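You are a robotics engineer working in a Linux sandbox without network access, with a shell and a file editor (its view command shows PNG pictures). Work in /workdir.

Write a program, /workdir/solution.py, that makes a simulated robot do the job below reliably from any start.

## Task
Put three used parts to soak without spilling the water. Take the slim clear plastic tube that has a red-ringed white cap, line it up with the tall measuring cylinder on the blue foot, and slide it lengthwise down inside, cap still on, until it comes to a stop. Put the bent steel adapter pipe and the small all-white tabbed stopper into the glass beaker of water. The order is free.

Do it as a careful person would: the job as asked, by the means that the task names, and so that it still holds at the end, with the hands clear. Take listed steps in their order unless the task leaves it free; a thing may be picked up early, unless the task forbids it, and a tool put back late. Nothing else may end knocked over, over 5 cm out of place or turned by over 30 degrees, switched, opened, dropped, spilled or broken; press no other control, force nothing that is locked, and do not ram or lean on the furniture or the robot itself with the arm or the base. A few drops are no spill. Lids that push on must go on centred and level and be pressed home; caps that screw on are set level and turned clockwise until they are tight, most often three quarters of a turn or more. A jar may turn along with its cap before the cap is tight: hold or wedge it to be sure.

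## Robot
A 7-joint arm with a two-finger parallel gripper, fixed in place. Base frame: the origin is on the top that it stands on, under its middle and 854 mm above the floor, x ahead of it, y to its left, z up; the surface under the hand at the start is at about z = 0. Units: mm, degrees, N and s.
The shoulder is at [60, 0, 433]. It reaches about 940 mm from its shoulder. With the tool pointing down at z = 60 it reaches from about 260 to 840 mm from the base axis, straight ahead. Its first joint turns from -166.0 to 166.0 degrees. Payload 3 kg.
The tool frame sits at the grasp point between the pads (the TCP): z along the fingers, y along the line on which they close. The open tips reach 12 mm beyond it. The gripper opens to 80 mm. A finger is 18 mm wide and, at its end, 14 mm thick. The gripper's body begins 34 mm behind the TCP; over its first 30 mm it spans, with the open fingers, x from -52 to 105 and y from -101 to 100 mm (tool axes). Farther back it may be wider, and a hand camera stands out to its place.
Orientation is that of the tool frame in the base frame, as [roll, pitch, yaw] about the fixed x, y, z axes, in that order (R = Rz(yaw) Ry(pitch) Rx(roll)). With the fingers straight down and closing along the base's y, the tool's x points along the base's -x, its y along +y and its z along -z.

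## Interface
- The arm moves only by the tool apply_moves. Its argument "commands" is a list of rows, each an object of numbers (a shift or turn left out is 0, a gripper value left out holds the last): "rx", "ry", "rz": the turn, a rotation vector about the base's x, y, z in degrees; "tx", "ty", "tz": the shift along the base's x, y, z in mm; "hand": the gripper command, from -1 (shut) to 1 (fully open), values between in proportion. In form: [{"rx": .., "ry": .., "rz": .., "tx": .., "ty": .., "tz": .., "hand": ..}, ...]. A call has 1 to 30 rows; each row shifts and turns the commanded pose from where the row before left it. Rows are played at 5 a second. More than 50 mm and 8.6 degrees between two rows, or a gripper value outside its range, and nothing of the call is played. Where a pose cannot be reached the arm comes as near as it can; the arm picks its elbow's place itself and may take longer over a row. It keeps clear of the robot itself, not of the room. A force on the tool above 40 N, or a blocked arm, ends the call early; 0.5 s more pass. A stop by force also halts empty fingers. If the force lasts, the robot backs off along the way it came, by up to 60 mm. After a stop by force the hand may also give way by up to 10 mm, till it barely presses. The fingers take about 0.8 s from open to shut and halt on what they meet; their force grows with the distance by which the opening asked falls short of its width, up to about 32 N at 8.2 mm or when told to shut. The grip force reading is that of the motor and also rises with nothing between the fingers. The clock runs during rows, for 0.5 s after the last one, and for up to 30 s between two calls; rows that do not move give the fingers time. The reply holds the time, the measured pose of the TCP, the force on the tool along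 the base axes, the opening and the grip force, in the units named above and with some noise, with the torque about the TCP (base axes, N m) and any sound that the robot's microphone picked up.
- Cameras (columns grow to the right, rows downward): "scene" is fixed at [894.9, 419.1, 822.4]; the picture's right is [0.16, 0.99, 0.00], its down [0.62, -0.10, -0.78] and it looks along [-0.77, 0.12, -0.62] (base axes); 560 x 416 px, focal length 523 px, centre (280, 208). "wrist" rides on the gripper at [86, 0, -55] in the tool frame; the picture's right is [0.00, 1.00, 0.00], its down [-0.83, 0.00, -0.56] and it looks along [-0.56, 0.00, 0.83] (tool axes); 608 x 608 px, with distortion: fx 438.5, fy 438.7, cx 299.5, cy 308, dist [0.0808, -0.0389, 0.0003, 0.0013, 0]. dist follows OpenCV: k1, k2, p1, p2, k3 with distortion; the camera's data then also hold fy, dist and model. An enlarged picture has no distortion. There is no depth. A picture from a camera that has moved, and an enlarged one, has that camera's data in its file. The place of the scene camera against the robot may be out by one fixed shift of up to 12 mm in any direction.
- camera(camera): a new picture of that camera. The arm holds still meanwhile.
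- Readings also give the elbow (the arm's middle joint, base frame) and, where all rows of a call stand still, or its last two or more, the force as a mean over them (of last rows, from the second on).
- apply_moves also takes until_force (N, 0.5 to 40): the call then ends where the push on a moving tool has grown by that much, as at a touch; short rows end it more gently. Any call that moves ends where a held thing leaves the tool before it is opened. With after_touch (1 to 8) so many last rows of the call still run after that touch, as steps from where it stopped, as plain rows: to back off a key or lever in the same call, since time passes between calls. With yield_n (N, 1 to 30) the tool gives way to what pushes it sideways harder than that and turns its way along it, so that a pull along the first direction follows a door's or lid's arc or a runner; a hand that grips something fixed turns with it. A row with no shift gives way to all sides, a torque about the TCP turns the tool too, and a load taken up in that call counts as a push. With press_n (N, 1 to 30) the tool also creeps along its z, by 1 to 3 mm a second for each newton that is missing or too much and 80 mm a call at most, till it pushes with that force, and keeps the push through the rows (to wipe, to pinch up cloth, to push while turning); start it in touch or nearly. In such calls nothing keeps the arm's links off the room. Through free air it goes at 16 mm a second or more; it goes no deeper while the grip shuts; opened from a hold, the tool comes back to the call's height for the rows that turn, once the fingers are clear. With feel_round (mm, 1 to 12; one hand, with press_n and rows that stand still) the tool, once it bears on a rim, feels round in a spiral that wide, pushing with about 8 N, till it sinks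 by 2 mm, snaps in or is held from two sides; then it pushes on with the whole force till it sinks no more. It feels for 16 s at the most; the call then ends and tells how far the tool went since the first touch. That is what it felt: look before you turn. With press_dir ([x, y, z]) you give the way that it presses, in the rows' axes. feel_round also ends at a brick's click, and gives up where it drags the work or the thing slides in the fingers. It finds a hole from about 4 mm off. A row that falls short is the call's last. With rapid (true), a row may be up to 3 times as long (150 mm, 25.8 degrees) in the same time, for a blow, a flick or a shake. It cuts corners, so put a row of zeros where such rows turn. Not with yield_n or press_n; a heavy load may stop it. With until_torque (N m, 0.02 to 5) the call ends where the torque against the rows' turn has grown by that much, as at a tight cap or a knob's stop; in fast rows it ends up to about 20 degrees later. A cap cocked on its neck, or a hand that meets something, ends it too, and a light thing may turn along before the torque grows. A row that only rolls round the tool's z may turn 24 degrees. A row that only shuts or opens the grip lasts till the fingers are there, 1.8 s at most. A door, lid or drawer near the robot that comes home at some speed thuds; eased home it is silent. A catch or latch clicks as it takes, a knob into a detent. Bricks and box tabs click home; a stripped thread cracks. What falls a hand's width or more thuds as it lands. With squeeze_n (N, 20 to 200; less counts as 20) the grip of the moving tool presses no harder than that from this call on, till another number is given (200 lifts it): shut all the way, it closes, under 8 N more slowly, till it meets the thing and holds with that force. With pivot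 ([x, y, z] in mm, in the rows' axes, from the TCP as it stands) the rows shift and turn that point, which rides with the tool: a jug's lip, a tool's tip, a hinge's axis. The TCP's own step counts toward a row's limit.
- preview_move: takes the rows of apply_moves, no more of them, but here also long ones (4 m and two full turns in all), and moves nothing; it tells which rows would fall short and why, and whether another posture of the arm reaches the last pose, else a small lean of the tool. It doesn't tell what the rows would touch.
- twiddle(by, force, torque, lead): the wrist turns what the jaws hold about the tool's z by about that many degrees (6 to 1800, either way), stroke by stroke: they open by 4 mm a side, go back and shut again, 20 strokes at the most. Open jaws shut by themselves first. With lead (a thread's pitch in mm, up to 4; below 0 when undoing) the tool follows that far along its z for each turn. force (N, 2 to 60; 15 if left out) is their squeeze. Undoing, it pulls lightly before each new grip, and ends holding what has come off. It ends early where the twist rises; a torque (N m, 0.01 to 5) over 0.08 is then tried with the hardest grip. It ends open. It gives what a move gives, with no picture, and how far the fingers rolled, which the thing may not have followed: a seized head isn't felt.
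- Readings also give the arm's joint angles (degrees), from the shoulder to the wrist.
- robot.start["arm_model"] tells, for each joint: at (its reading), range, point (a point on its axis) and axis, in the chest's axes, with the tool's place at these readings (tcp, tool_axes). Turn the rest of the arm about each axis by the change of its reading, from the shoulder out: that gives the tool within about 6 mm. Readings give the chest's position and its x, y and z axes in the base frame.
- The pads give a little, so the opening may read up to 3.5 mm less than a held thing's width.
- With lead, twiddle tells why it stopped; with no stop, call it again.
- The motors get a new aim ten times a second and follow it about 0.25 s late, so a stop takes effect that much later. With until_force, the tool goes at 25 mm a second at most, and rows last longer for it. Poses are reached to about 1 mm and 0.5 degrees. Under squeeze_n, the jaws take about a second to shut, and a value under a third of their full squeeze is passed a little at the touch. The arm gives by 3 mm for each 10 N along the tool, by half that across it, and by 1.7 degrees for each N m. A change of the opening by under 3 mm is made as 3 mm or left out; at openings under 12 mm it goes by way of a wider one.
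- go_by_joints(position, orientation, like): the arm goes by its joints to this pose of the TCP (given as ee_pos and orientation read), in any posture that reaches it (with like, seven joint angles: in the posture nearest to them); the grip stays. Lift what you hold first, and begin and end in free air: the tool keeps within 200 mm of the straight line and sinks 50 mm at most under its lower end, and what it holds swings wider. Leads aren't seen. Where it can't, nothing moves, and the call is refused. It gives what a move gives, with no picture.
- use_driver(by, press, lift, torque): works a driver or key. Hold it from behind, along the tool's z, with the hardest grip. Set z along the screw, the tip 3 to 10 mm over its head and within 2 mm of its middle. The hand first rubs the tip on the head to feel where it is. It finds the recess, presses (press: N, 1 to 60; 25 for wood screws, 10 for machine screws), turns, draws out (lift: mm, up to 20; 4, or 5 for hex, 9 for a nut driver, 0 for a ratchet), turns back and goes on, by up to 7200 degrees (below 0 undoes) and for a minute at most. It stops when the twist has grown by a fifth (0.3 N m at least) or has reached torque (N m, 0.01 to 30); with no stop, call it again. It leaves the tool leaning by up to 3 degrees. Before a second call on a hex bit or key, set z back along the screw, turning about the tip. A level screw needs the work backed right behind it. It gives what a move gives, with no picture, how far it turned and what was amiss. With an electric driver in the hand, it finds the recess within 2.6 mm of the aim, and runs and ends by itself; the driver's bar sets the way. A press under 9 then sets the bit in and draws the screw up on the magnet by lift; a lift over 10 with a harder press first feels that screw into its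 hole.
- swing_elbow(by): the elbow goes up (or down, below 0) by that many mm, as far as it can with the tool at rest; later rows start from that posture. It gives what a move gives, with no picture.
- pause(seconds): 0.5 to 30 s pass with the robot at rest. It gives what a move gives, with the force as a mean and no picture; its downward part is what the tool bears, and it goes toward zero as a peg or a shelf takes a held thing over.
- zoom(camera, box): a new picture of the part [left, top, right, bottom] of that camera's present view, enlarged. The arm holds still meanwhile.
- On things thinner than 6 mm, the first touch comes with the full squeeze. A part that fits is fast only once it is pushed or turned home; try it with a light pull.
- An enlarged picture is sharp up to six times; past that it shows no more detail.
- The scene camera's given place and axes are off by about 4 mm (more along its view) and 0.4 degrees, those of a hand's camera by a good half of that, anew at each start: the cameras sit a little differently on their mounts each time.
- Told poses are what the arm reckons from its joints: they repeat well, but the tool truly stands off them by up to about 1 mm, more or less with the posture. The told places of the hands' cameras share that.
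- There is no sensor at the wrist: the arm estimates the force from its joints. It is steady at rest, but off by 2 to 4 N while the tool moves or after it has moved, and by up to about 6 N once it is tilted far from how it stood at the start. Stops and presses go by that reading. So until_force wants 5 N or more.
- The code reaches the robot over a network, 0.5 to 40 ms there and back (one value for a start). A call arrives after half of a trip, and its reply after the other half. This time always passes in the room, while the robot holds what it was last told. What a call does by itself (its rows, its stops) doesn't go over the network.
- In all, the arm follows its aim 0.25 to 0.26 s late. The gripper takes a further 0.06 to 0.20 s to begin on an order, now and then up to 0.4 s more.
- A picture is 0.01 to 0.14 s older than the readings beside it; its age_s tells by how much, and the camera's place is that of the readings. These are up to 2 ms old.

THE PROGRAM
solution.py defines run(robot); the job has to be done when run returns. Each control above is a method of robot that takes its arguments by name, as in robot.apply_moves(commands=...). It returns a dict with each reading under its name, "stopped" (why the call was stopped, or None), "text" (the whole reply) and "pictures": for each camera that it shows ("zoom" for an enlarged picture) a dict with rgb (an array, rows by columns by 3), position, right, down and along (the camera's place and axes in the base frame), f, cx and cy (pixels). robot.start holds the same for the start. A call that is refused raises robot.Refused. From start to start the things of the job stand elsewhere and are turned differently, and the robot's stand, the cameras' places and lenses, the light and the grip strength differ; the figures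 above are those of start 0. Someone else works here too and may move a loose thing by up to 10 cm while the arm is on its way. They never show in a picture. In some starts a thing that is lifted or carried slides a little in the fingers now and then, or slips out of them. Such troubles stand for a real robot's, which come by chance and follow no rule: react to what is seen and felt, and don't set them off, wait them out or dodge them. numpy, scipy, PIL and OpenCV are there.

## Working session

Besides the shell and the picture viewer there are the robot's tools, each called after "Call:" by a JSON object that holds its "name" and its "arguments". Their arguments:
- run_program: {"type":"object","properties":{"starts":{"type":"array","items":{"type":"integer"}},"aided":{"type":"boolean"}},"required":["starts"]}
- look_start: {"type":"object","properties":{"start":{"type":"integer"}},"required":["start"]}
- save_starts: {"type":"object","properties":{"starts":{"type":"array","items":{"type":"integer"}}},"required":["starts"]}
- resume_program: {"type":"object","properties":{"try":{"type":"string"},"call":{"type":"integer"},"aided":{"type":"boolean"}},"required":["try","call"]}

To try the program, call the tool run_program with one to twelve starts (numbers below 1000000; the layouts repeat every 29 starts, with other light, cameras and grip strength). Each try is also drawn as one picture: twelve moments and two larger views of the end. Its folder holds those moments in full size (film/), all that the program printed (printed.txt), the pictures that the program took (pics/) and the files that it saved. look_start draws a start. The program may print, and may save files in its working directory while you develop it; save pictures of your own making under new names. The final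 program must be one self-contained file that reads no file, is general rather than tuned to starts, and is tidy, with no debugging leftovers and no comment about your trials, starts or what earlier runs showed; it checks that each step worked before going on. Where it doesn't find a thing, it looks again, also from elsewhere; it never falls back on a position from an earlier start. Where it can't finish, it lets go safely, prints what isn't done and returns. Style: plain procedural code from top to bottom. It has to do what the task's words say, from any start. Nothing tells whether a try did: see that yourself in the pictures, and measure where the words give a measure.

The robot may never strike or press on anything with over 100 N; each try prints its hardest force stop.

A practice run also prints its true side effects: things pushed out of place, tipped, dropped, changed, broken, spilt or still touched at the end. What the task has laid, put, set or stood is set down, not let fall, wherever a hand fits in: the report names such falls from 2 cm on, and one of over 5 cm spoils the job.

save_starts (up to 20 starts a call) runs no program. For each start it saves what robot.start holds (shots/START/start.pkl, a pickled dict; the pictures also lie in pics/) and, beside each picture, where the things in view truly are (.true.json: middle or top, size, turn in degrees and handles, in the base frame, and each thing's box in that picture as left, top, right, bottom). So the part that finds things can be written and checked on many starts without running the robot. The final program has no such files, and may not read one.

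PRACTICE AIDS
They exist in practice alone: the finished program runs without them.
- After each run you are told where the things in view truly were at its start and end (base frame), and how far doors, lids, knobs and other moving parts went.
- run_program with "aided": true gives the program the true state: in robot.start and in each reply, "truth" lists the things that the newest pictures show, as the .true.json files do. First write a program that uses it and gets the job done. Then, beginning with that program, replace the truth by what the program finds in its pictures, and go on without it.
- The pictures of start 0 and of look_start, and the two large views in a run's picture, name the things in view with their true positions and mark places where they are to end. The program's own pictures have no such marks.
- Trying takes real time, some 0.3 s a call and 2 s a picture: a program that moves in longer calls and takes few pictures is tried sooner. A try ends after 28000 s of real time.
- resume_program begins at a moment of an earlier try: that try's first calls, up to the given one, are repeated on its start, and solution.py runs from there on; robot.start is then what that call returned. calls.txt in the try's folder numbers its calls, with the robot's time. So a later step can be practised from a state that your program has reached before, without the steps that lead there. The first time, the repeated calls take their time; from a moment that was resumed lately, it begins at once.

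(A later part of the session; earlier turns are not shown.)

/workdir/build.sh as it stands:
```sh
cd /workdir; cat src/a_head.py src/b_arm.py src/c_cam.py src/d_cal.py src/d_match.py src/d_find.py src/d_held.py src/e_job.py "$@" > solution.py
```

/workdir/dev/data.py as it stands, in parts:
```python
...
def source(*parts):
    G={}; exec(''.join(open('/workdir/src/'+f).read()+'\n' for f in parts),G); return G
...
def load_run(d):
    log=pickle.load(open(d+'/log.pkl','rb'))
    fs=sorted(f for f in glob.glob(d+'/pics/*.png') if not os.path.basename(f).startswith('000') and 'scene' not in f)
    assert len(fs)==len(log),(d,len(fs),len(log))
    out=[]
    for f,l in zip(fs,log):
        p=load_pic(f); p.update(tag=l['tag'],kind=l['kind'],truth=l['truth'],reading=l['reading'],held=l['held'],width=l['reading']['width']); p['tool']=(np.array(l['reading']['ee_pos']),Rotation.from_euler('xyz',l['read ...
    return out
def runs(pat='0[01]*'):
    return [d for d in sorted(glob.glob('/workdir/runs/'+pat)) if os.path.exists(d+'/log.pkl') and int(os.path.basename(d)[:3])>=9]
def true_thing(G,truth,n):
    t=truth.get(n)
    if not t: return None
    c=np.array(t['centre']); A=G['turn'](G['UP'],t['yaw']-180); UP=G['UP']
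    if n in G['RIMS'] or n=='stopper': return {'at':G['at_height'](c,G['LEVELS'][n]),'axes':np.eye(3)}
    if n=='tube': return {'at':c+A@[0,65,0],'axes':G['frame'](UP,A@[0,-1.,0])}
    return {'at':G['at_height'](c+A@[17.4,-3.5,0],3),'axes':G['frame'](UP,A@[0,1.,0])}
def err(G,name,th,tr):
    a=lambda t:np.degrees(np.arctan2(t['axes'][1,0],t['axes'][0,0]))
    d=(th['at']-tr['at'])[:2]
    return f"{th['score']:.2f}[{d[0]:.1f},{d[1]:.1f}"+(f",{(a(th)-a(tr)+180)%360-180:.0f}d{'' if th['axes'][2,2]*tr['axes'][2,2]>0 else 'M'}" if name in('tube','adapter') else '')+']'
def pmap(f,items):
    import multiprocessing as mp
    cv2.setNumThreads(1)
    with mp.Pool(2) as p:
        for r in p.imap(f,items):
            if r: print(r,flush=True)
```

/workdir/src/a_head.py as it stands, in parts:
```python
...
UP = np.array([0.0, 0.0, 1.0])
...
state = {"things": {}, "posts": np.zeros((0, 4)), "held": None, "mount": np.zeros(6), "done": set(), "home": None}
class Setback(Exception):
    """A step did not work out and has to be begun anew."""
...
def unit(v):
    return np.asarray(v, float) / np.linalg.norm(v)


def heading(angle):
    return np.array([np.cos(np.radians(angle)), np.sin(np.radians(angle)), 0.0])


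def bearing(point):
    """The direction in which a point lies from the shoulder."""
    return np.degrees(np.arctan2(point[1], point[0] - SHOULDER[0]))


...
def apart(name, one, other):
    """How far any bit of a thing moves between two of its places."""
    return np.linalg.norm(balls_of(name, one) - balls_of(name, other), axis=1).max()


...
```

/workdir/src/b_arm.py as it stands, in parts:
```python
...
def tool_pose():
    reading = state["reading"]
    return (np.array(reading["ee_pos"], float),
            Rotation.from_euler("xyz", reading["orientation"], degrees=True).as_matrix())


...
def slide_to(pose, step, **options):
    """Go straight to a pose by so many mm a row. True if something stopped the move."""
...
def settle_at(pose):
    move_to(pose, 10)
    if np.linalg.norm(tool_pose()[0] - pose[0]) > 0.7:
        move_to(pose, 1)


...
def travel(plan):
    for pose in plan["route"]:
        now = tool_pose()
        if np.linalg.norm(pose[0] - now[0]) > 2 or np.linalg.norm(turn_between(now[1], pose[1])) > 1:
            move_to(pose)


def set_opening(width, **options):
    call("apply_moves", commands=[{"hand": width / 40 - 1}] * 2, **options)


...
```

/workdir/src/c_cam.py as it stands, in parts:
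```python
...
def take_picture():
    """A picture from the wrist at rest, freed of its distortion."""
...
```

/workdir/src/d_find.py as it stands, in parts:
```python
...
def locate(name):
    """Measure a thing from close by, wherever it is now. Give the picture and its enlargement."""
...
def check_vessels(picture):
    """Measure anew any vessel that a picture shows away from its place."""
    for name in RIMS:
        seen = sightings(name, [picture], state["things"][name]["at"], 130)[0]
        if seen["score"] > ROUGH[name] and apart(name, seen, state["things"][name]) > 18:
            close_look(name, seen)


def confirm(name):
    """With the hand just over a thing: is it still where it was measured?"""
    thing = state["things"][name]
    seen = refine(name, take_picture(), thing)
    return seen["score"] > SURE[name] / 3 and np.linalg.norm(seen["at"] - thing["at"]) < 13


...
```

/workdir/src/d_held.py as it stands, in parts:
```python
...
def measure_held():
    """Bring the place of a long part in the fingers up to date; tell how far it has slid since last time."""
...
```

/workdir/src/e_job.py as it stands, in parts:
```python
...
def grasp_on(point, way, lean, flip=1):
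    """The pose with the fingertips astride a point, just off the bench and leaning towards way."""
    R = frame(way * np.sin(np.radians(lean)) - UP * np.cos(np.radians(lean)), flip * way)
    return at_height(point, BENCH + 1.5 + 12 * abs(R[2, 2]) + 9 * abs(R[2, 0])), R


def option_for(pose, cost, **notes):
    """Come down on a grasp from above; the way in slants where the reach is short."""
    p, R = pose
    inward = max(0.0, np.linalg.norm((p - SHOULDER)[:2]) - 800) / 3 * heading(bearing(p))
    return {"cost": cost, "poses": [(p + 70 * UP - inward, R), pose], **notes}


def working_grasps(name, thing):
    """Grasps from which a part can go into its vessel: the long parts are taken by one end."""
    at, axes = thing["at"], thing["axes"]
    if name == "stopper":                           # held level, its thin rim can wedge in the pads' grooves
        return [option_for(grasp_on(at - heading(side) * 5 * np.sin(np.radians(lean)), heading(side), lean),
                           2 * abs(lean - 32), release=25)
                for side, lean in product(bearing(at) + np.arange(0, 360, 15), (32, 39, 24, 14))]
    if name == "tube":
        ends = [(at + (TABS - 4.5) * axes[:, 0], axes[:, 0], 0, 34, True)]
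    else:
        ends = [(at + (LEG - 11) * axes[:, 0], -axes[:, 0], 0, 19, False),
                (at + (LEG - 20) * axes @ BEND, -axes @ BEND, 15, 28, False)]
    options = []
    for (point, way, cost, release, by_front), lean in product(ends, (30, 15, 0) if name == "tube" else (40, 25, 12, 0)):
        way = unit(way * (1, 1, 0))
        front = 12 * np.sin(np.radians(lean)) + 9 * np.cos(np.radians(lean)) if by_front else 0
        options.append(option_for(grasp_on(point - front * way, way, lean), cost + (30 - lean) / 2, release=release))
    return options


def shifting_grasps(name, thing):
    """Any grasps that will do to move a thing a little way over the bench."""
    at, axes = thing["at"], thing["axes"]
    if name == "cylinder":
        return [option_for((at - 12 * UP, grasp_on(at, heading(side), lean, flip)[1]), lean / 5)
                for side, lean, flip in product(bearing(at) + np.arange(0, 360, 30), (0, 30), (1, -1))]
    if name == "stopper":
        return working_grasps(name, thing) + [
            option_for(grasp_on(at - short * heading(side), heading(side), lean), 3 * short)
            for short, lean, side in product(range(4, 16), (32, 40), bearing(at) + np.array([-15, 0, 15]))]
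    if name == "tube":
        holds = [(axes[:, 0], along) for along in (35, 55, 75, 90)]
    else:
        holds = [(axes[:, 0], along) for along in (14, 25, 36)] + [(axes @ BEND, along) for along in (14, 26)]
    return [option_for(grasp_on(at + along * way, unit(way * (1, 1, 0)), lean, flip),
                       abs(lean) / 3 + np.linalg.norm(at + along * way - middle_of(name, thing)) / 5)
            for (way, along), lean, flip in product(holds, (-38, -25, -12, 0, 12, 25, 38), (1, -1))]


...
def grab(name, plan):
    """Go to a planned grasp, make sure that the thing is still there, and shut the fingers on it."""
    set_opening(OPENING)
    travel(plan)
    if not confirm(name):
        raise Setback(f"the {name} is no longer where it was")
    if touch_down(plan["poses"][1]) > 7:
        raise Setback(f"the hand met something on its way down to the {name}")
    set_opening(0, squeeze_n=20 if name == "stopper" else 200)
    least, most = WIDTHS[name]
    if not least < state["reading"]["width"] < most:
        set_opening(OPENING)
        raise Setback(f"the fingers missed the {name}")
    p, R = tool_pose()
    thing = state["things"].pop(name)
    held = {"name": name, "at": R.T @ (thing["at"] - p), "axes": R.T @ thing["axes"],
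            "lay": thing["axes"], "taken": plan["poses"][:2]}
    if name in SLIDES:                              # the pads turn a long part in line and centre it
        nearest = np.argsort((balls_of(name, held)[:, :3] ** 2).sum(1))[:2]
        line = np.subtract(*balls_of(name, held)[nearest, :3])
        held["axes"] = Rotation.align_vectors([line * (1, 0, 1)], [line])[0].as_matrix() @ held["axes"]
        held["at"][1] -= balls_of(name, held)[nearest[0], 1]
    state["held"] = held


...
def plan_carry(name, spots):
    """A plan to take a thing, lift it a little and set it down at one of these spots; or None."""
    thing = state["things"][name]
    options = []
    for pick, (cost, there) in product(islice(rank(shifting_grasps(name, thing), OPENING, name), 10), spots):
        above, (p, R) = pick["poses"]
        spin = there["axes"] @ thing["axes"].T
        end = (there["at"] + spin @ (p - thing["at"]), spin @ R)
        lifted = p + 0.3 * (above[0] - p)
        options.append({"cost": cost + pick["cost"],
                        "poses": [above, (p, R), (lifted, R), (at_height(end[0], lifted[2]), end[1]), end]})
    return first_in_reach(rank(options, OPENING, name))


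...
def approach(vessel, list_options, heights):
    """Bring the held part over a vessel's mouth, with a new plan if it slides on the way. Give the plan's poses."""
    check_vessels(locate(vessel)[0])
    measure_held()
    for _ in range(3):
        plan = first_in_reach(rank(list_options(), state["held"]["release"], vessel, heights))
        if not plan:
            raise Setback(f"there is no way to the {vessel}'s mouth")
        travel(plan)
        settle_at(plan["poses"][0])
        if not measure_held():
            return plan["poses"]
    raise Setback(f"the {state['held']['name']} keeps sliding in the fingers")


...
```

Call:
{"name": "resume_program", "arguments": {"try": "027_start17", "call": 56}}

```text
start 17: the program ran to its end; ended at 126 s after 69 calls; force stops 0; side effects: none; picture: runs/029_start17/film.png
truly, at the start (base frame, mm): plastic reservoir tube middle [610.0, 142.0, 9.0], turned 180.0 degrees; measuring cylinder middle [715.0, 203.0, 121.0], turned -91.0 degrees; white tabbed stopper middle [793.0, 443.0, 6.0], turned -140.0 degrees; lab beaker middle [283.0, 373.0, 44.0], turned 19.0 degrees; bent steel adapter middle [302.0, 255.0, 5.0], turned 180.0 degrees
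truly, at the end (base frame, mm): plastic reservoir tube middle [610.0, 142.0, 9.0], turned 180.0 degrees; measuring cylinder middle [715.0, 203.0, 121.0], turned -91.0 degrees; white tabbed stopper middle [793.0, 443.0, 6.0], turned -140.0 degrees; lab beaker middle [283.0, 373.0, 44.0], turned 19.0 degrees; bent steel adapter middle [302.0, 255.0, 5.0], turned 180.0 degrees; red-ringed cap middle [611.0, 201.0, 9.0], turned 180.0 degrees
truly, parts that move: front carton flap turns from 0 (shut) to 180 (open) degrees: 104 at the start, 104 to 104 on the way, 104 at the end
[29.9, 73.2, 1.3, 65.4, -4.6, 9.4, -176.7]
26:  830>829.3,z0.2,l25.9 836>835.8,z0.5,l25.9 840s>835.5,z-0.1,l25.9 844s>835.9,z0.6,l26.1 848s>835.6,z0.1,l26.1 854s>835.8,z0.6,l26.1 865s>836.0,z1.8,l26.1 [34.1, 95.0, 1.1, 31.3, -1.0, 27.6, -180.1] [1.8, -1.2, 1.8]
32:  830>829.0,z-0.6,l32.0 836>835.8,z-0.4,l32.0 840>840.8,z0.2,l32.0 844>842.5,z0.6,l32.0 848s>842.4,z0.6,l32.0 854s>842.4,z0.6,l32.0 865s>843.0,z1.4,l32.1 [33.7, 97.7, 2.2, 29.4, -3.5, 20.9, -178.9] [-0.3, 0.9, 0.3]
38:  830>830.3,z0.8,l38.1 836>835.5,z-1.8,l37.8 840>840.6,z1.1,l38.4 844>844.4,z0.5,l37.8 848>845.3,z0.3,l37.9 854s>845.5,z0.6,l38.0 865s>845.5,z1.4,l38.0 [33.9, 98.0, 1.4, 31.9, -2.9, 12.1, -178.7] [0.4, -0.2, -0.2]
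44:  830>829.8,z-0.7,l43.6 836>835.9,z0.2,l44.1 840>840.7,z-0.7,l44.0 844>843.4,z0.7,l44.0 848s>844.5,z0.9,l44.0 854s>844.4,z0.9,l44.0 865s>844.7,z1.4,l44.0 [34.2, 98.9, 0.4, 33.9, -1.5, 3.3, -179.1] [0.3, 0.0, 2.4]
```

```bash
cd /workdir; python3 - <<'E'
s=open('src/e_job.py').read()
def rep(a,b,cnt=1):
    global s
    assert s.count(a)>=1,a
    s=s.replace(a,b)
rep('''        return [option_for(grasp_on(at - heading(side) * 5 * np.sin(np.radians(lean)), heading(side), lean),
                           2 * abs(lean - 32), release=25)
                for side, lean in product(bearing(at) + np.arange(0, 360, 15), (32, 39, 24, 14))]
''','''        return [option_for(grasp_on(at - heading(side) * 5 * np.sin(np.radians(lean)), heading(side), lean),
                           2 * abs(abs(lean) - 32), release=25)
                for side, lean in product(bearing(at) + np.arange(0, 360, 15), (32, 39, 24, 14, -12))]
''')
rep('''        return [option_for((at - 12 * UP, grasp_on''','''        return [option_for((at - 24 * UP, grasp_on''')
rep('''    if name == "stopper":
        return working_grasps(name, thing) + [
            option_for(grasp_on(at - short * heading(side), heading(side), lean), 3 * short)
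            for short, lean, side in product(range(4, 16), (32, 40), bearing(at) + np.array([-15, 0, 15]))]
''','''    if name == "stopper":                           # far out, the hand comes down short of it and then stretches
        way = heading(bearing(at))
        return working_grasps(name, thing) + [
            option_for(grasp_on(at - short * way, way, 38), 3 * short, stretch=(short - 3) * way)
            for short in range(8, 25, 4)]
''')
rep('''    p, R = pose
    settle_at((p + 0.45 * (tool_pose()[0] - p), R))
    stopped''','''    p, R = pose
    if np.linalg.norm(tool_pose()[0] - p) > 40:
        settle_at((p + 32 * unit(tool_pose()[0] - p), R))
    stopped''')
rep('''    if not confirm(name):
        raise''','''    if not confirm(name, take_picture()):
        raise''')
rep('''    set_opening(0, squeeze''','''    if plan["stretch"] is not None:
        slide_to((tool_pose()[0] + plan["stretch"], tool_pose()[1]), 3)
    set_opening(0, squeeze''')
rep('''    return {"cost": cost, "poses": [(p + 70 * UP - inward, R), pose], **notes}''','''    return {"cost": cost, "poses": [(p + 70 * UP - inward, R), pose], "stretch": None, **notes}''')
rep('''        options.append({"cost": cost + pick["cost"],
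''','''        options.append({"cost": cost + pick["cost"], "stretch": pick["stretch"],
''')
rep('''    check_vessels(locate(vessel)[0])
    measure_held()
    for _ in range(3):''','''    picture, _ = locate(vessel)
    measure_held(picture)
    check_vessels(picture)
    for _ in range(3):''')
rep('''        if not measure_held():
            return plan["poses"]
    raise Setback(f"the {state['held']['name']} keeps sliding in the fingers")
''','''        picture = take_picture()
        slid = measure_held(picture)
        if vessel == "beaker" and not confirm(vessel, picture):
            before = state["things"][vessel]
            locate(vessel)
            slid = slid or apart(vessel, before, state["things"][vessel]) > 5
            if not slid:
                travel(...)
        if not slid:
            return plan["poses"]
    raise Setback(f"the {state['held']['name']} keeps sliding in the fingers")
''')
open('/tmp/e_job_try.py','w').write(s)
E
cat > /tmp/cb.py <<'E'
import sys; sys.path.insert(0,'/workdir/dev')
from data import *
G=source('a_head.py','b_arm.py','c_cam.py','d_cal.py','d_match.py','d_find.py','d_held.py')
def f(d):
    al=load_run(d); G['calibrate']([p for p in al if p['tag']=='survey' and p['kind']=='wrist']); out=d[-12:]
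    for tag in ('held adapter','held stopper'):
        h=[p for p in al if p['tag']==tag]
        if not h: continue
        p=h[-1]; tr=true_thing(G,p['truth'],'beaker') or true_thing(G,h[0]['truth'],'beaker')
        a=G['refine']('beaker',p,tr); u,v=G['grid'](36,1.); seen=G['flatten'](p,tr['at'],np.eye(3),36,1.)[1][np.abs(np.hypot(u,v)-34.3)<1].mean()
        off=[G['refine']('beaker',p,dict(tr,at=tr['at']+r*G['heading'](s)))['score'] for s in range(0,360,90) for r in (30,70)]
        out+=f" | {tag[5:]} z{p['tool'][0][2]:.0f} seen {seen:.2f} {err(G,'beaker',a,tr)} off {max(off):.2f}"
    return out
pmap(f,runs())
E
python3 /tmp/cb.py
```

```text
s/009_start0 | adapter z196 seen 1.00 0.70[-0.9,1.8] off 0.02 | stopper z123 seen 0.63 0.34[-1.5,0.3] off 0.01
s/009_start1 | adapter z195 seen 0.13 0.00[-2.1,-13.8] off 0.00 | stopper z122 seen 0.58 0.32[-0.6,2.7] off 0.00
/009_start17 | adapter z180 seen 0.31 0.02[0.6,0.0] off 0.00 | stopper z126 seen 0.65 0.35[2.1,-0.9] off 0.01
s/009_start3 | adapter z196 seen 1.00 0.57[-1.5,-0.6] off 0.00 | stopper z127 seen 0.63 0.31[0.6,0.3] off 0.01
/010_start35 | adapter z195 seen 1.00 0.76[-3.3,0.6] off 0.00 | stopper z126 seen 0.63 0.39[0.0,1.5] off 0.01
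/010_start41 | adapter z195 seen 1.00 0.54[2.4,-1.5] off 0.02 | stopper z127 seen 0.65 0.56[2.4,-0.9] off 0.00
/010_start44 | adapter z196 seen 1.00 0.74[-0.6,2.1] off 0.01 | stopper z124 seen 0.62 0.25[-3.0,-0.3] off 0.01
/010_start55 | adapter z197 seen 0.15 0.00[-2.1,-13.8] off 0.01 | stopper z124 seen 0.64 0.47[0.9,0.3] off 0.02
011_start100 | adapter z196 seen 0.43 0.16[-4.5,-2.4] off 0.00 | stopper z123 seen 0.60 0.45[-0.3,-0.6] off 0.00
011_start101 | adapter z194 seen 0.49 0.24[-9.9,-0.6] off 0.02 | stopper z123 seen 0.61 0.29[-2.1,-0.6] off 0.01
011_start103 | adapter z194 seen 0.91 0.49[-0.6,-1.5] off 0.01 | stopper z124 seen 0.60 0.40[-0.9,-0.3] off 0.00
011_start105 | adapter z194 seen 0.35 0.08[-0.9,-7.2] off 0.02 | stopper z124 seen 0.62 0.45[0.3,-1.2] off 0.00
011_start106 | adapter z195 seen 0.49 0.19[-1.8,-3.6] off 0.01 | stopper z123 seen 0.60 0.39[-1.2,-1.5] off 0.01
011_start107 | adapter z195 seen 1.00 0.44[2.4,3.3] off 0.05 | stopper z124 seen 0.63 0.40[1.2,0.9] off 0.00
011_start108 | adapter z195 seen 0.32 0.06[-0.9,-5.7] off 0.00 | stopper z125 seen 0.62 0.42[0.6,-1.2] off 0.00
011_start109 | adapter z195 seen 0.33 0.06[1.8,-5.4] off 0.00 | stopper z127 seen 0.65 0.45[0.3,-1.2] off 0.01
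011_start110 | adapter z196 seen 0.93 0.68[0.3,1.5] off 0.01 | stopper z128 seen 0.65 0.39[0.3,1.2] off 0.00
011_start112 | adapter z197 seen 0.89 0.76[0.3,-4.5] off 0.04 | stopper z124 seen 0.60 0.36[-0.3,-2.4] off 0.00
```

```bash
cd /workdir; ls; ls src dev; cat build.sh; wc -l src/*; ls runs 2>/dev/null | tail -5
```

```text
build.sh
dev
old
pics
runs
shots
solution.py
src
start0
tab.py
dev:
base.py
data.py
e_ad.py
e_coarse.py
e_fine.py
e_held.py
e_misc.py
e_tall.py
ex1.py
ex2.py
ex3.py
ex4.py
kin.py
mock.py
mockall.sh
mont.py
spy.py
stub.py
stub2.py
t1.py
t2.py
t3.py
t4.py
t5.py
t6.py
t7.py
t8.py
t9.py
tagged.py
ut.py
v.py
x1.py
x2.py
x3.py

src:
a_head.py
b_arm.py
c_cam.py
d_cal.py
d_find.py
d_held.py
d_match.py
e_job.py
cd /workdir; cat src/a_head.py src/b_arm.py src/c_cam.py src/d_cal.py src/d_match.py src/d_find.py src/d_held.py src/e_job.py "$@" > solution.py
  126 src/a_head.py
  270 src/b_arm.py
  113 src/c_cam.py
   56 src/d_cal.py
  170 src/d_find.py
   99 src/d_held.py
  131 src/d_match.py
  373 src/e_job.py
 1338 total
027_start15
027_start17
027_start28
028_start15
029_start17
```

```bash
cd /workdir; cat src/a_head.py src/b_arm.py src/c_cam.py
```

```text
"""Hang the capped tube in the measuring cylinder; put the stopper and the adapter into the beaker.

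Lengths are in mm and angles in degrees, in the base frame. A pose is (position, rotation matrix).
A thing is a dict: "at" is its reference point and "axes" is its rotation matrix.
"""
from itertools import combinations, islice, product

import cv2
import numpy as np
from scipy import fft
from scipy.optimize import least_squares
from scipy.spatial import ConvexHull, cKDTree
from scipy.spatial.transform import Rotation

UP = np.array([0.0, 0.0, 1.0])
SHOULDER = np.array([60.0, 0.0, 0.0])
BENCH = -4.0
TRAVEL = 400.0                      # height of the TCP at which the hand clears the glassware
LOW = 170.0                         # height of the TCP at which a small part is carried where there is room
MARGIN = 5.0                        # the least room that a plan leaves round the hand and the arm
ATTEMPTS = 5                        # at a part, before the next one has its turn
OPENING = 44.0                      # of the fingers on their way to a grasp

WORKSPACE = (np.array([340.0, 350.0, 0.0]), 580)        # the middle and the radius of all that is searched
# Ways to look over the bench: the bearings of the stops, the camera's height and how far out it aims.
SWEEPS = [((5, 28, 51, 74, 97), 650, 600), ((15, 35, 55, 75, 95, 115), 560, 520)]

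NAMES = ("cylinder", "beaker", "stopper", "adapter", "tube")
VESSELS = {"stopper": "beaker", "adapter": "beaker", "tube": "cylinder"}
# The reference points: the middle of a vessel's rim, of the stopper's disc, of the tube's red ring
# (x runs to the tip) and of the adapter's bend (x runs to the plain end, BEND to the flange).
LEVELS = {"cylinder": 245.0, "beaker": 90.0, "stopper": 8.0, "tube": 9.0, "adapter": 3.0, "foot": 0.0}
RIMS = {"cylinder": 14.2, "beaker": 34.3}
WIDTHS = {"cylinder": (24, 34), "stopper": (7, 24), "tube": (13, 21), "adapter": (8, 15)}
SPANS = {"cylinder": 22, "beaker": 42, "stopper": 35, "tube": 105, "adapter": 70, "foot": 50}      # of their patterns
TURNS = {"tube": list(product(range(0, 360, 4), [1])), "adapter": list(product(range(0, 360, 8), [1, -1]))}
ROUGH = {"cylinder": 0.3, "beaker": 0.15, "stopper": 0.25, "tube": 0.15, "adapter": 0.2}     # scores from afar
SURE = {"cylinder": 0.5, "beaker": 0.5, "stopper": 0.15, "tube": 0.4, "adapter": 0.2}       # and from close by
SHOWS = {"stopper": 0.05, "adapter": 0.04, "tube": 0.003}       # the least share of its vessel's mouth
SLIDES = {"tube": 3.0, "adapter": 8.0}          # the least slide in the fingers that can be told
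FITS = {"tube": 0.25, "adapter": 0.17}          # the least score of a part that is seen in the fingers
BARREL, TABS, TIP = 9.0, 14.0, 117.0            # the tube's radius; how far its tabs and tip lie
PIPE, FLANGE, ARC, LEG = 6.4, 10.5, 40.0, 48.0  # the adapter's radii and the length of its legs
BEND = np.array([-np.sqrt(0.5), np.sqrt(0.5), 0.0])
# Each thing as balls (x, y, z, radius) round its reference point.
SHAPES = {
    "cylinder": np.array([(14.2 * np.cos(a), 14.2 * np.sin(a), -z, 1.5)
                          for z in range(0, 240, 15) for a in np.radians(range(0, 360, 45))]
                         + [(26 * np.cos(a), 26 * np.sin(a), -247, 9) for a in np.radians(range(0, 360, 30))]
                         + [(0, 0, -255, 17)]),
    "beaker": np.array([(34.3 * np.cos(a), 34.3 * np.sin(a), -z, 1.5)
                        for z in range(0, 90, 20) for a in np.radians(range(0, 360, 20 if z else 10))]),
    "stopper": np.array([(0, 0, 0, 12.0)]),
    "tube": np.array([(x, 0, 0, BARREL) for x in range(0, 100, 8)] + [(TIP - 3, 0, 0, 3)]),
    "adapter": np.array([(s, 0, 0, PIPE) for s in range(42, -1, -6)]
                        + [(*(s * BEND), PIPE) for s in range(6, 40, 6)] + [(*(44 * BEND), FLANGE)]),
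}
# The hand without its fingers, as boxes (low corner, high corner) in the tool frame.
HAND = [((-22, -103, -112), (22, 103, -34)), ((-45, -45, -170), (45, 45, -100)),
        ((-30, -104, -160), (30, 104, -100)), ((-54, -17, -85), (0, 17, -45)),
        ((74, -15, -86), (112, 15, -48)), ((0, -8, -105), (80, 8, -68))]

state = {"things": {}, "posts": np.zeros((0, 4)), "held": None, "mount": np.zeros(6), "done": set(), "home": None}


class Setback(Exception):
    """A step did not work out and has to be begun anew."""


class Lost(Setback):
    """A thing was searched for everywhere and not found."""


# ---------------------------------------------------------------- geometry

def unit(v):
    return np.asarray(v, float) / np.linalg.norm(v)


def heading(angle):
    return np.array([np.cos(np.radians(angle)), np.sin(np.radians(angle)), 0.0])


def bearing(point):
    """The direction in which a point lies from the shoulder."""
    return np.degrees(np.arctan2(point[1], point[0] - SHOULDER[0]))


def turn(axis, angle):
    return Rotation.from_rotvec(unit(axis) * angle, degrees=True).as_matrix()


def frame(z, x):
    """The rotation matrix with this z axis and with its x axis as near to x as can be."""
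    z = unit(z)
    x = unit(x - z * (x @ z))
    return np.column_stack([x, np.cross(z, x), z])


def turn_between(R0, R1):
    return Rotation.from_matrix(R1 @ R0.T).as_rotvec(degrees=True)


def at_height(point, z):
    return np.array([point[0], point[1], z])


def balls_of(name, thing):
    """A thing as rows of x, y, z and radius."""
    shape = SHAPES[name]
    return np.column_stack([thing["at"] + shape[:, :3] @ thing["axes"].T, shape[:, 3]])


def middle_of(name, thing):
    return thing["at"] if name in RIMS else balls_of(name, thing)[:, :3].mean(0)


def apart(name, one, other):
    """How far any bit of a thing moves between two of its places."""
    return np.linalg.norm(balls_of(name, one) - balls_of(name, other), axis=1).max()


def gap_between(balls, others):
    return (np.linalg.norm(balls[:, None, :3] - others[:, :3], axis=2) - balls[:, 3:] - others[:, 3]).min()


# ---------------------------------------------------------------- the arm and what is in its way

def learn_arm(start):
    model = start["arm_model"]
    chest = np.array(start["chest axes"])
    state["arm"] = {"at": np.array(model["at"]), "range": np.array(model["range"]).T,
                    "point": np.array(model["point"]) @ chest + start["chest position"],
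                    "axis": np.array([unit(a @ chest) for a in np.array(model["axis"])]),
                    "tool": tool_pose()}


def forward(joints):
    """For rows of joint angles: the tool's positions and rotations, the joints' points and axes."""
    arm = state["arm"]
    R = np.tile(np.eye(3), (len(joints), 1, 1))
    shift = np.zeros((len(joints), 3))
    points, axes = [], []
    for j in range(7):
        points.append(R @ arm["point"][j] + shift)
        axes.append(R @ arm["axis"][j])
        change = (joints[:, j, None] - arm["at"][j]) * arm["axis"][j]
        R = R @ Rotation.from_rotvec(change, degrees=True).as_matrix()
        shift = points[-1] - R @ arm["point"][j]
    return R @ arm["tool"][0] + shift, R @ arm["tool"][1], np.stack(points, 1), np.stack(axes, 1)


def solve_joints(joints, positions, rotations):
    """Follow to nearby poses with the least joint motion, as the arm does; also give the miss."""
    low, high = state["arm"]["range"]
    for _ in range(12):
        p, R, points, axes = forward(joints)
        twist = Rotation.from_matrix(rotations @ R.transpose(0, 2, 1)).as_rotvec()
        error = np.column_stack([(positions - p) / 300, twist])
        miss = 300 * np.linalg.norm(error, axis=1)
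        if miss.max() < 0.3:
            break
        jacobian = np.concatenate([np.cross(axes, p[:, None] - points) / 300, axes], 2)
        for _ in range(2):
            normal = jacobian.transpose(0, 2, 1) @ jacobian + 1e-4 * np.eye(6)
            step = np.degrees(jacobian @ np.linalg.solve(normal, error[..., None]))[..., 0]
            jacobian[((joints <= low) & (step < 0)) | ((joints >= high) & (step > 0))] = 0
        step /= np.maximum(1, np.abs(step).max(1, keepdims=True) / 10)
        joints = np.clip(joints + step, low, high)
    return joints, miss


def obstacles(*left_out):
    """All that stands about, as balls."""
    balls = [state["posts"],
             [(x, 200, 85, 20) for x in range(-180, 140, 25)],          # edges of the robot's plate
             [(135, y, 85, 20) for y in range(-115, 210, 25)],
             [(-160, 170, z, 26) for z in range(100, 1000, 30)]]        # the robot's post
    for name, thing in state["things"].items():
        if name not in left_out:
            balls.append(balls_of(name, thing))
    return np.vstack(balls)


def hand_gap(positions, rotations, opening, balls):
    """The least room, for each pose, between the hand with its load and the balls or the bench."""
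    half = opening / 2
    fingers = [((-x, -half - y, z0), (x, half + y, z1)) for x, y, z0, z1 in
               ((9, 15, -6, 12), (10, 19.5, -12, -6), (11, 23, -18, -12), (11, 26.5, -34, -18))]
    near = cKDTree(positions).query(balls[:, :3])[0] < 280
    gap = np.full(len(positions), 60.0)
    local = (balls[near, :3] - positions[:, None]) @ rotations
    for low, high in HAND + fingers:
        outside = np.maximum(np.maximum(low - local, local - high), 0)
        gap = np.minimum(gap, (np.linalg.norm(outside, axis=2) - balls[near, 3]).min(1, initial=60))
    for low, high in HAND:
        lowest = positions[:, 2] + np.minimum(rotations[:, 2] * low, rotations[:, 2] * high).sum(1)
        gap = np.minimum(gap, 4 * (lowest - BENCH - 8))
    if state["held"]:
        for ball in balls_of(state["held"]["name"], state["held"]):
            apart = np.linalg.norm(local - ball[:3], axis=2) - ball[3] - balls[near, 3]
            gap = np.minimum(gap, apart.min(1, initial=60))
    return gap


def arm_gap(joints, opening, balls):
    """The least room that the hand, the wrist and the forearm have in any of these postures."""
    p, R, points, axes = forward(joints)
    elbow, wrist, side = points[:, 3], points[:, 5], axes[:, 5]
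    links = [(p - 185 * R[:, :, 2], 50), (p - 215 * R[:, :, 2], 52), (wrist - 15 * side, 56)]
    links += [(wrist + share * (elbow - wrist) + offset * side, radius) for share, offset, radius in
              ((0, 75, 56), (0.15, 75, 50), (0.3, 65, 48), (0.45, 35, 62), (0.65, 0, 62), (1, 0, 75))]
    gap = hand_gap(p, R, opening, balls).min()
    for centre, radius in links:
        apart = np.linalg.norm(centre[:, None] - balls[:, :3], axis=2) - balls[:, 3] - radius
        gap = min(gap, apart.min(), centre[:, 2].min() - radius - 40)
    return gap


def within_reach(p, R):
    """A pose drawn in towards the shoulder so far that the arm is not at full stretch."""
    wrist = p - 210 * R[:, 2] - at_height(SHOULDER, 433)
    reach = 695 + 88 * np.linalg.norm(np.cross(unit(wrist), R[:, 2]))
    return p - max(0, np.linalg.norm(wrist) - reach) * heading(bearing(p)), R


def routes_to(pose, height):
    """Up, across and down to a pose: directly, and by way of the wrist's middle position."""
    p0, R0 = tool_pose()
    p1, R1 = pose
    first, last = (within_reach(at_height(p, max(p[2], height)), R) for p, R in ((p0, R0), (p1, R1)))
    middle = (first[0] + last[0]) / 2
    halfway = Rotation.from_rotvec(turn_between(R0, R1) / 2, degrees=True).as_matrix() @ R0
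    outward = heading(bearing(middle))
    return [[first, within_reach(middle, R), last, pose] for R in (halfway, frame(0.3 * outward - UP, -outward))]


def follow(routes):
    """The joint angles along each route after its first lift, and whether the arm can keep to it."""
    joints = np.tile(state["reading"]["joint angles"], (len(routes), 1))
    alive = np.ones(len(routes), bool)
    p0, R0 = (np.array([part] * len(routes)) for part in tool_pose())
    track = []
    for number, leg in enumerate(zip(*routes)):
        p1, R1 = (np.array(part) for part in zip(*leg))
        twist = Rotation.from_matrix(R1 @ R0.transpose(0, 2, 1)).as_rotvec(degrees=True)
        length = max(np.linalg.norm(p1 - p0, axis=1).max() / 35, np.linalg.norm(twist, axis=1).max() / 10)
        for share in np.linspace(0, 1, int(length) + 2)[1:]:
            if alive.any():
                R = Rotation.from_rotvec(share * twist, degrees=True).as_matrix() @ R0
                joints[alive], miss = solve_joints(joints[alive], (p0 + share * (p1 - p0))[alive], R[alive])
                alive[alive] = miss < 1.0
            if number or share == 1:
                track.append(joints.copy())
        p0, R0 = p1, R1
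    return np.stack(track, 1), alive


def tightness(gap):
    return max(0, 30 - gap) + 3 * max(0, 12 - gap)


def rank(options, opening, target=None, heights=(TRAVEL,)):
    """Yield, best first, those options whose "poses" the arm can go through in turn, each with a "route"
    that leads to them. The hand may come close to the target; all else is given some room."""
    if not options:
        return
    balls = obstacles(target)
    vessel = balls_of(target, state["things"][target]) if state["held"] and target else None
    room = np.min([hand_gap(*map(np.array, zip(*poses)), opening, balls)
                   for poses in zip(*(option["poses"] for option in options))], axis=0)
    order = np.argsort([option["cost"] + tightness(gap) for option, gap in zip(options, room)])
    order = [i for i in order if room[i] > MARGIN][:480]
    low, high = state["arm"]["range"]
    for begin in range(0, len(order), 40):
        plans = [dict(options[i], number=i, route=route, cost=options[i]["cost"] + (height - heights[0]) / 15)
                 for i in order[begin:begin + 40] for height in heights
                 for route in routes_to(options[i]["poses"][0], height)]
        tracks, alive = follow([plan["route"] + plan["poses"][1:] for plan in plans])
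        for plan, track in zip(plans, tracks):
            spare = np.minimum(track - low, high - track)[len(track) // 4:].min()
            plan["cost"] += (np.abs(np.diff(track, axis=0)).sum() / 60 + 1.5 * max(0, 15 - spare)
                             + max(0, np.abs(track[:, 2]).max() - 45) / 2)
        clear = {}
        for i in sorted(np.flatnonzero(alive), key=lambda i: plans[i]["cost"]):
            plan, track = plans[i], tracks[i]
            if plan["number"] in clear and clear[plan["number"]]["cost"] < plan["cost"] + tightness(room[plan["number"]]):
                continue
            gap = arm_gap(track, opening, balls)
            if gap < MARGIN and gap < arm_gap(track[:1], opening, balls) - 0.5:
                continue
            if vessel is None or arm_gap(track, opening, vessel) > 0:
                plan.update(cost=plan["cost"] + tightness(gap), gap=gap)
                clear[plan["number"]] = min(plan, clear.get(plan["number"], plan), key=lambda plan: plan["cost"])
        yield from sorted(clear.values(), key=lambda plan: plan["cost"])


# ---------------------------------------------------------------- moving

def call(control, **arguments):
    try:
        reply = getattr(state["robot"], control)(**arguments)
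    except state["robot"].Refused as refusal:
        raise Setback(f"{control} was refused: {refusal}")
    if "ee_pos" in reply:
        state["reading"] = reply
    return reply


def tool_pose():
    reading = state["reading"]
    return (np.array(reading["ee_pos"], float),
            Rotation.from_euler("xyz", reading["orientation"], degrees=True).as_matrix())


def row_between(pose0, pose1, parts=1):
    change = np.concatenate([pose1[0] - pose0[0], turn_between(pose0[1], pose1[1])]) / parts
    return dict(zip(("tx", "ty", "tz", "rx", "ry", "rz"), change.tolist()))


def slide_to(pose, step, **options):
    """Go straight to a pose by so many mm a row. True if something stopped the move."""
    now = tool_pose()
    length = max(np.linalg.norm(pose[0] - now[0]), 5.5 * np.linalg.norm(turn_between(now[1], pose[1])))
    count = int(length / step) + 1
    for done in range(0, count, 30):
        rows = [row_between(now, pose, count)] * min(30, count - done)
        if call("apply_moves", commands=rows, **options)["stopped"]:
            return True
    return False


def note_release():
    """The hand is empty now: note where the thing left it, and give its name."""
    p, R = tool_pose()
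    held, state["held"] = state["held"], None
    name = held["name"]
    state["things"][name] = {"at": at_height(p + R @ held["at"], LEVELS[name]), "axes": held["lay"]}
    return name


def check_load():
    if state["held"] and state["reading"]["width"] < 4:
        raise Setback(f"the {note_release()} slipped out of the fingers")


def move_to(pose, step=40):
    """A move through free air, which must end at its pose with the load still in hand."""
    stopped = slide_to(pose, min(step, 28) if state["held"] else step)
    if stopped and state["held"]:
        call("pause", seconds=1)
    check_load()
    if stopped or np.linalg.norm(tool_pose()[0] - pose[0]) > 6:
        raise Setback(f"a move fell short ({state['reading']['stopped']})")


def settle_at(pose):
    move_to(pose, 10)
    if np.linalg.norm(tool_pose()[0] - pose[0]) > 0.7:
        move_to(pose, 1)


def first_in_reach(plans):
    """The best plan that the arm's own preview agrees with, or None."""
    for plan in islice(plans, 12):
        poses = [tool_pose()] + plan["route"] + plan["poses"][1:]
        rows = [row_between(a, b) for a, b in zip(poses, poses[1:])]
        if "fall short" not in call("preview_move", commands=rows)["text"]:
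            return plan
    return None


def travel(plan):
    for pose in plan["route"]:
        now = tool_pose()
        if np.linalg.norm(pose[0] - now[0]) > 2 or np.linalg.norm(turn_between(now[1], pose[1])) > 1:
            move_to(pose)


def set_opening(width, **options):
    call("apply_moves", commands=[{"hand": width / 40 - 1}] * 2, **options)


def raise_elbow():
    if abs(state["reading"]["joint angles"][2]) > 30:
        call("swing_elbow", by=150)


def rise(height=TRAVEL):
    """Lift the hand straight up and bring the elbow back to the top."""
    p, R = tool_pose()
    if p[2] < height - 5:
        slide_to((at_height(p, height), R), 30)
    raise_elbow()


# ---------------------------------------------------------------- pictures

def camera_axes(picture):
    return np.column_stack([picture["right"], picture["down"], picture["along"]])


def learn_camera(start):
    p, R = tool_pose()
    picture = start["pictures"]["wrist"]
    state["camera"] = R.T @ (picture["position"] - p), R.T @ camera_axes(picture)


def camera_pose(picture, mount=None):
    """Where the wrist camera truly was, given how it sits on its mount (a shift and a turn)."""
    mount = state["mount"] if mount is None else mount
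    axes = camera_axes(picture)
    return (picture["position"] + axes @ mount[:3],
            axes @ Rotation.from_rotvec(mount[3:], degrees=True).as_matrix())


def take_picture():
    """A picture from the wrist at rest, freed of its distortion."""
    call("pause", seconds=0.5)
    check_load()
    picture = dict(call("camera", camera="wrist")["pictures"]["wrist"], tool=tool_pose(), width=state["reading"]["width"])
    if "dist" in picture:
        f, cx, cy = picture["f"], picture["cx"], picture["cy"]
        lens = np.array([[f, 0, cx], [0, picture.get("fy", f), cy], [0, 0, 1]])
        ideal = np.array([[f, 0, cx], [0, f, cy], [0, 0, 1]])
        size = picture["rgb"].shape[1::-1]
        maps = cv2.initUndistortRectifyMap(lens, np.array(picture["dist"], float), None, ideal, size, cv2.CV_32FC1)
        picture["rgb"] = cv2.remap(picture["rgb"], *maps, cv2.INTER_CUBIC, borderMode=cv2.BORDER_REPLICATE)
    return picture


def project(picture, points):
    """The pixels at which points of the base frame show."""
    position, axes = camera_pose(picture)
    local = (points - position) @ axes
    return picture["f"] * local[..., :2] / np.maximum(local[..., 2:], 1) + (picture["cx"], picture["cy"])


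def rays_of(picture, pixels, mount=None):
    """The camera's place and its lines of sight through these pixels."""
    position, axes = camera_pose(picture, mount)
    local = np.column_stack([(pixels - (picture["cx"], picture["cy"])) / picture["f"], np.ones(len(pixels))])
    return position, local @ axes.T / np.linalg.norm(local, axis=1, keepdims=True)


def open_view(picture):
    """A mask of the pixels that show the room, not the fingers or the border."""
    mask = np.zeros(picture["rgb"].shape[:2], np.uint8)
    mask[14:-14, 14:-14] = 255
    half = picture["width"] / 2
    p, R = picture["tool"]
    for side in (-1, 1):
        corners = np.array(list(product((-13, 13), (side * (half - 4), side * (half + 28)), (-45, 15))))
        cv2.fillConvexPoly(mask, cv2.convexHull(project(picture, p + corners @ R.T).astype(np.int32)), 0)
    return mask


def enlarge(picture, point, reach):
    """A new, enlarged picture of all within reach of a point."""
    size = np.array(picture["rgb"].shape[1::-1])
    half = min(reach * picture["f"] / np.linalg.norm(point - picture["position"]), size.min() / 2)
    centre = np.clip(project(picture, point), half, size - half)
    reply = call("zoom", camera="wrist", box=[*(centre - half).tolist(), *(centre + half).tolist()])
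    return dict(reply["pictures"]["zoom"], tool=picture["tool"], width=picture["width"])


def viewpoint(point, height, lean, side, spin, aside=0):
    """The tool's pose for a look at a point: the line of sight leans towards the heading side,
    the picture's lower edge lies towards the heading spin, and the point is aside of its middle."""
    sight = unit(np.tan(np.radians(lean)) * heading(side) - UP)
    axes = frame(sight, heading(spin + 90))
    axes = turn(axes[:, 1], aside) @ axes
    R = axes @ state["camera"][1].T
    return point + sight * (height - point[2]) / sight[2] - R @ state["camera"][0], R


def go_and_look(point, heights):
    """A picture of a point from above, or None. A part in hand stays low, over the bench and out of the way."""
    held, outward, asides = state["held"], bearing(point), [0]
    if held:
        asides = [aside for aside in (-19, 19) if aside * middle_of(held["name"], held)[1] > -60]
    options = []
    for height, lean, spin, aside in product(heights, (0, 12, 24, 36), range(-135, 136, 45), asides):
        pose = viewpoint(point, height, lean, outward, outward + spin, aside)
        options.append({"cost": lean / 2 + height / 8 + (off_bench(pose[0]) / 4 if held else 0), "poses": [pose]})
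    ways = ((LOW,) if held else ()) + (TRAVEL - 60, TRAVEL + 20, TRAVEL + 100)
    plan = first_in_reach(rank(options, state["reading"]["width"], None, ways))
    if not plan:
        return None
    travel(plan)
    raise_elbow()
    return take_picture()


def sweep(bearings, height, reach):
    """Go round the robot with the hand turned this way and that, and yield a picture at each stop."""
    here = bearing(tool_pose()[0])
    for i, side in enumerate(sorted(bearings, reverse=bool(here > np.mean(bearings)))):
        point = SHOULDER + reach * heading(side)
        options = [{"cost": abs(spin - 60 * (-1) ** i) / 2 + abs(lean - 12),
                    "poses": [viewpoint(point, height, lean, side, side + spin)]}
                   for spin, lean in product(range(-90, 91, 30), (12, 22))]
        plan = first_in_reach(rank(options, state["reading"]["width"], None))
        if plan:
            travel(plan)
            raise_elbow()
            yield take_picture()
```

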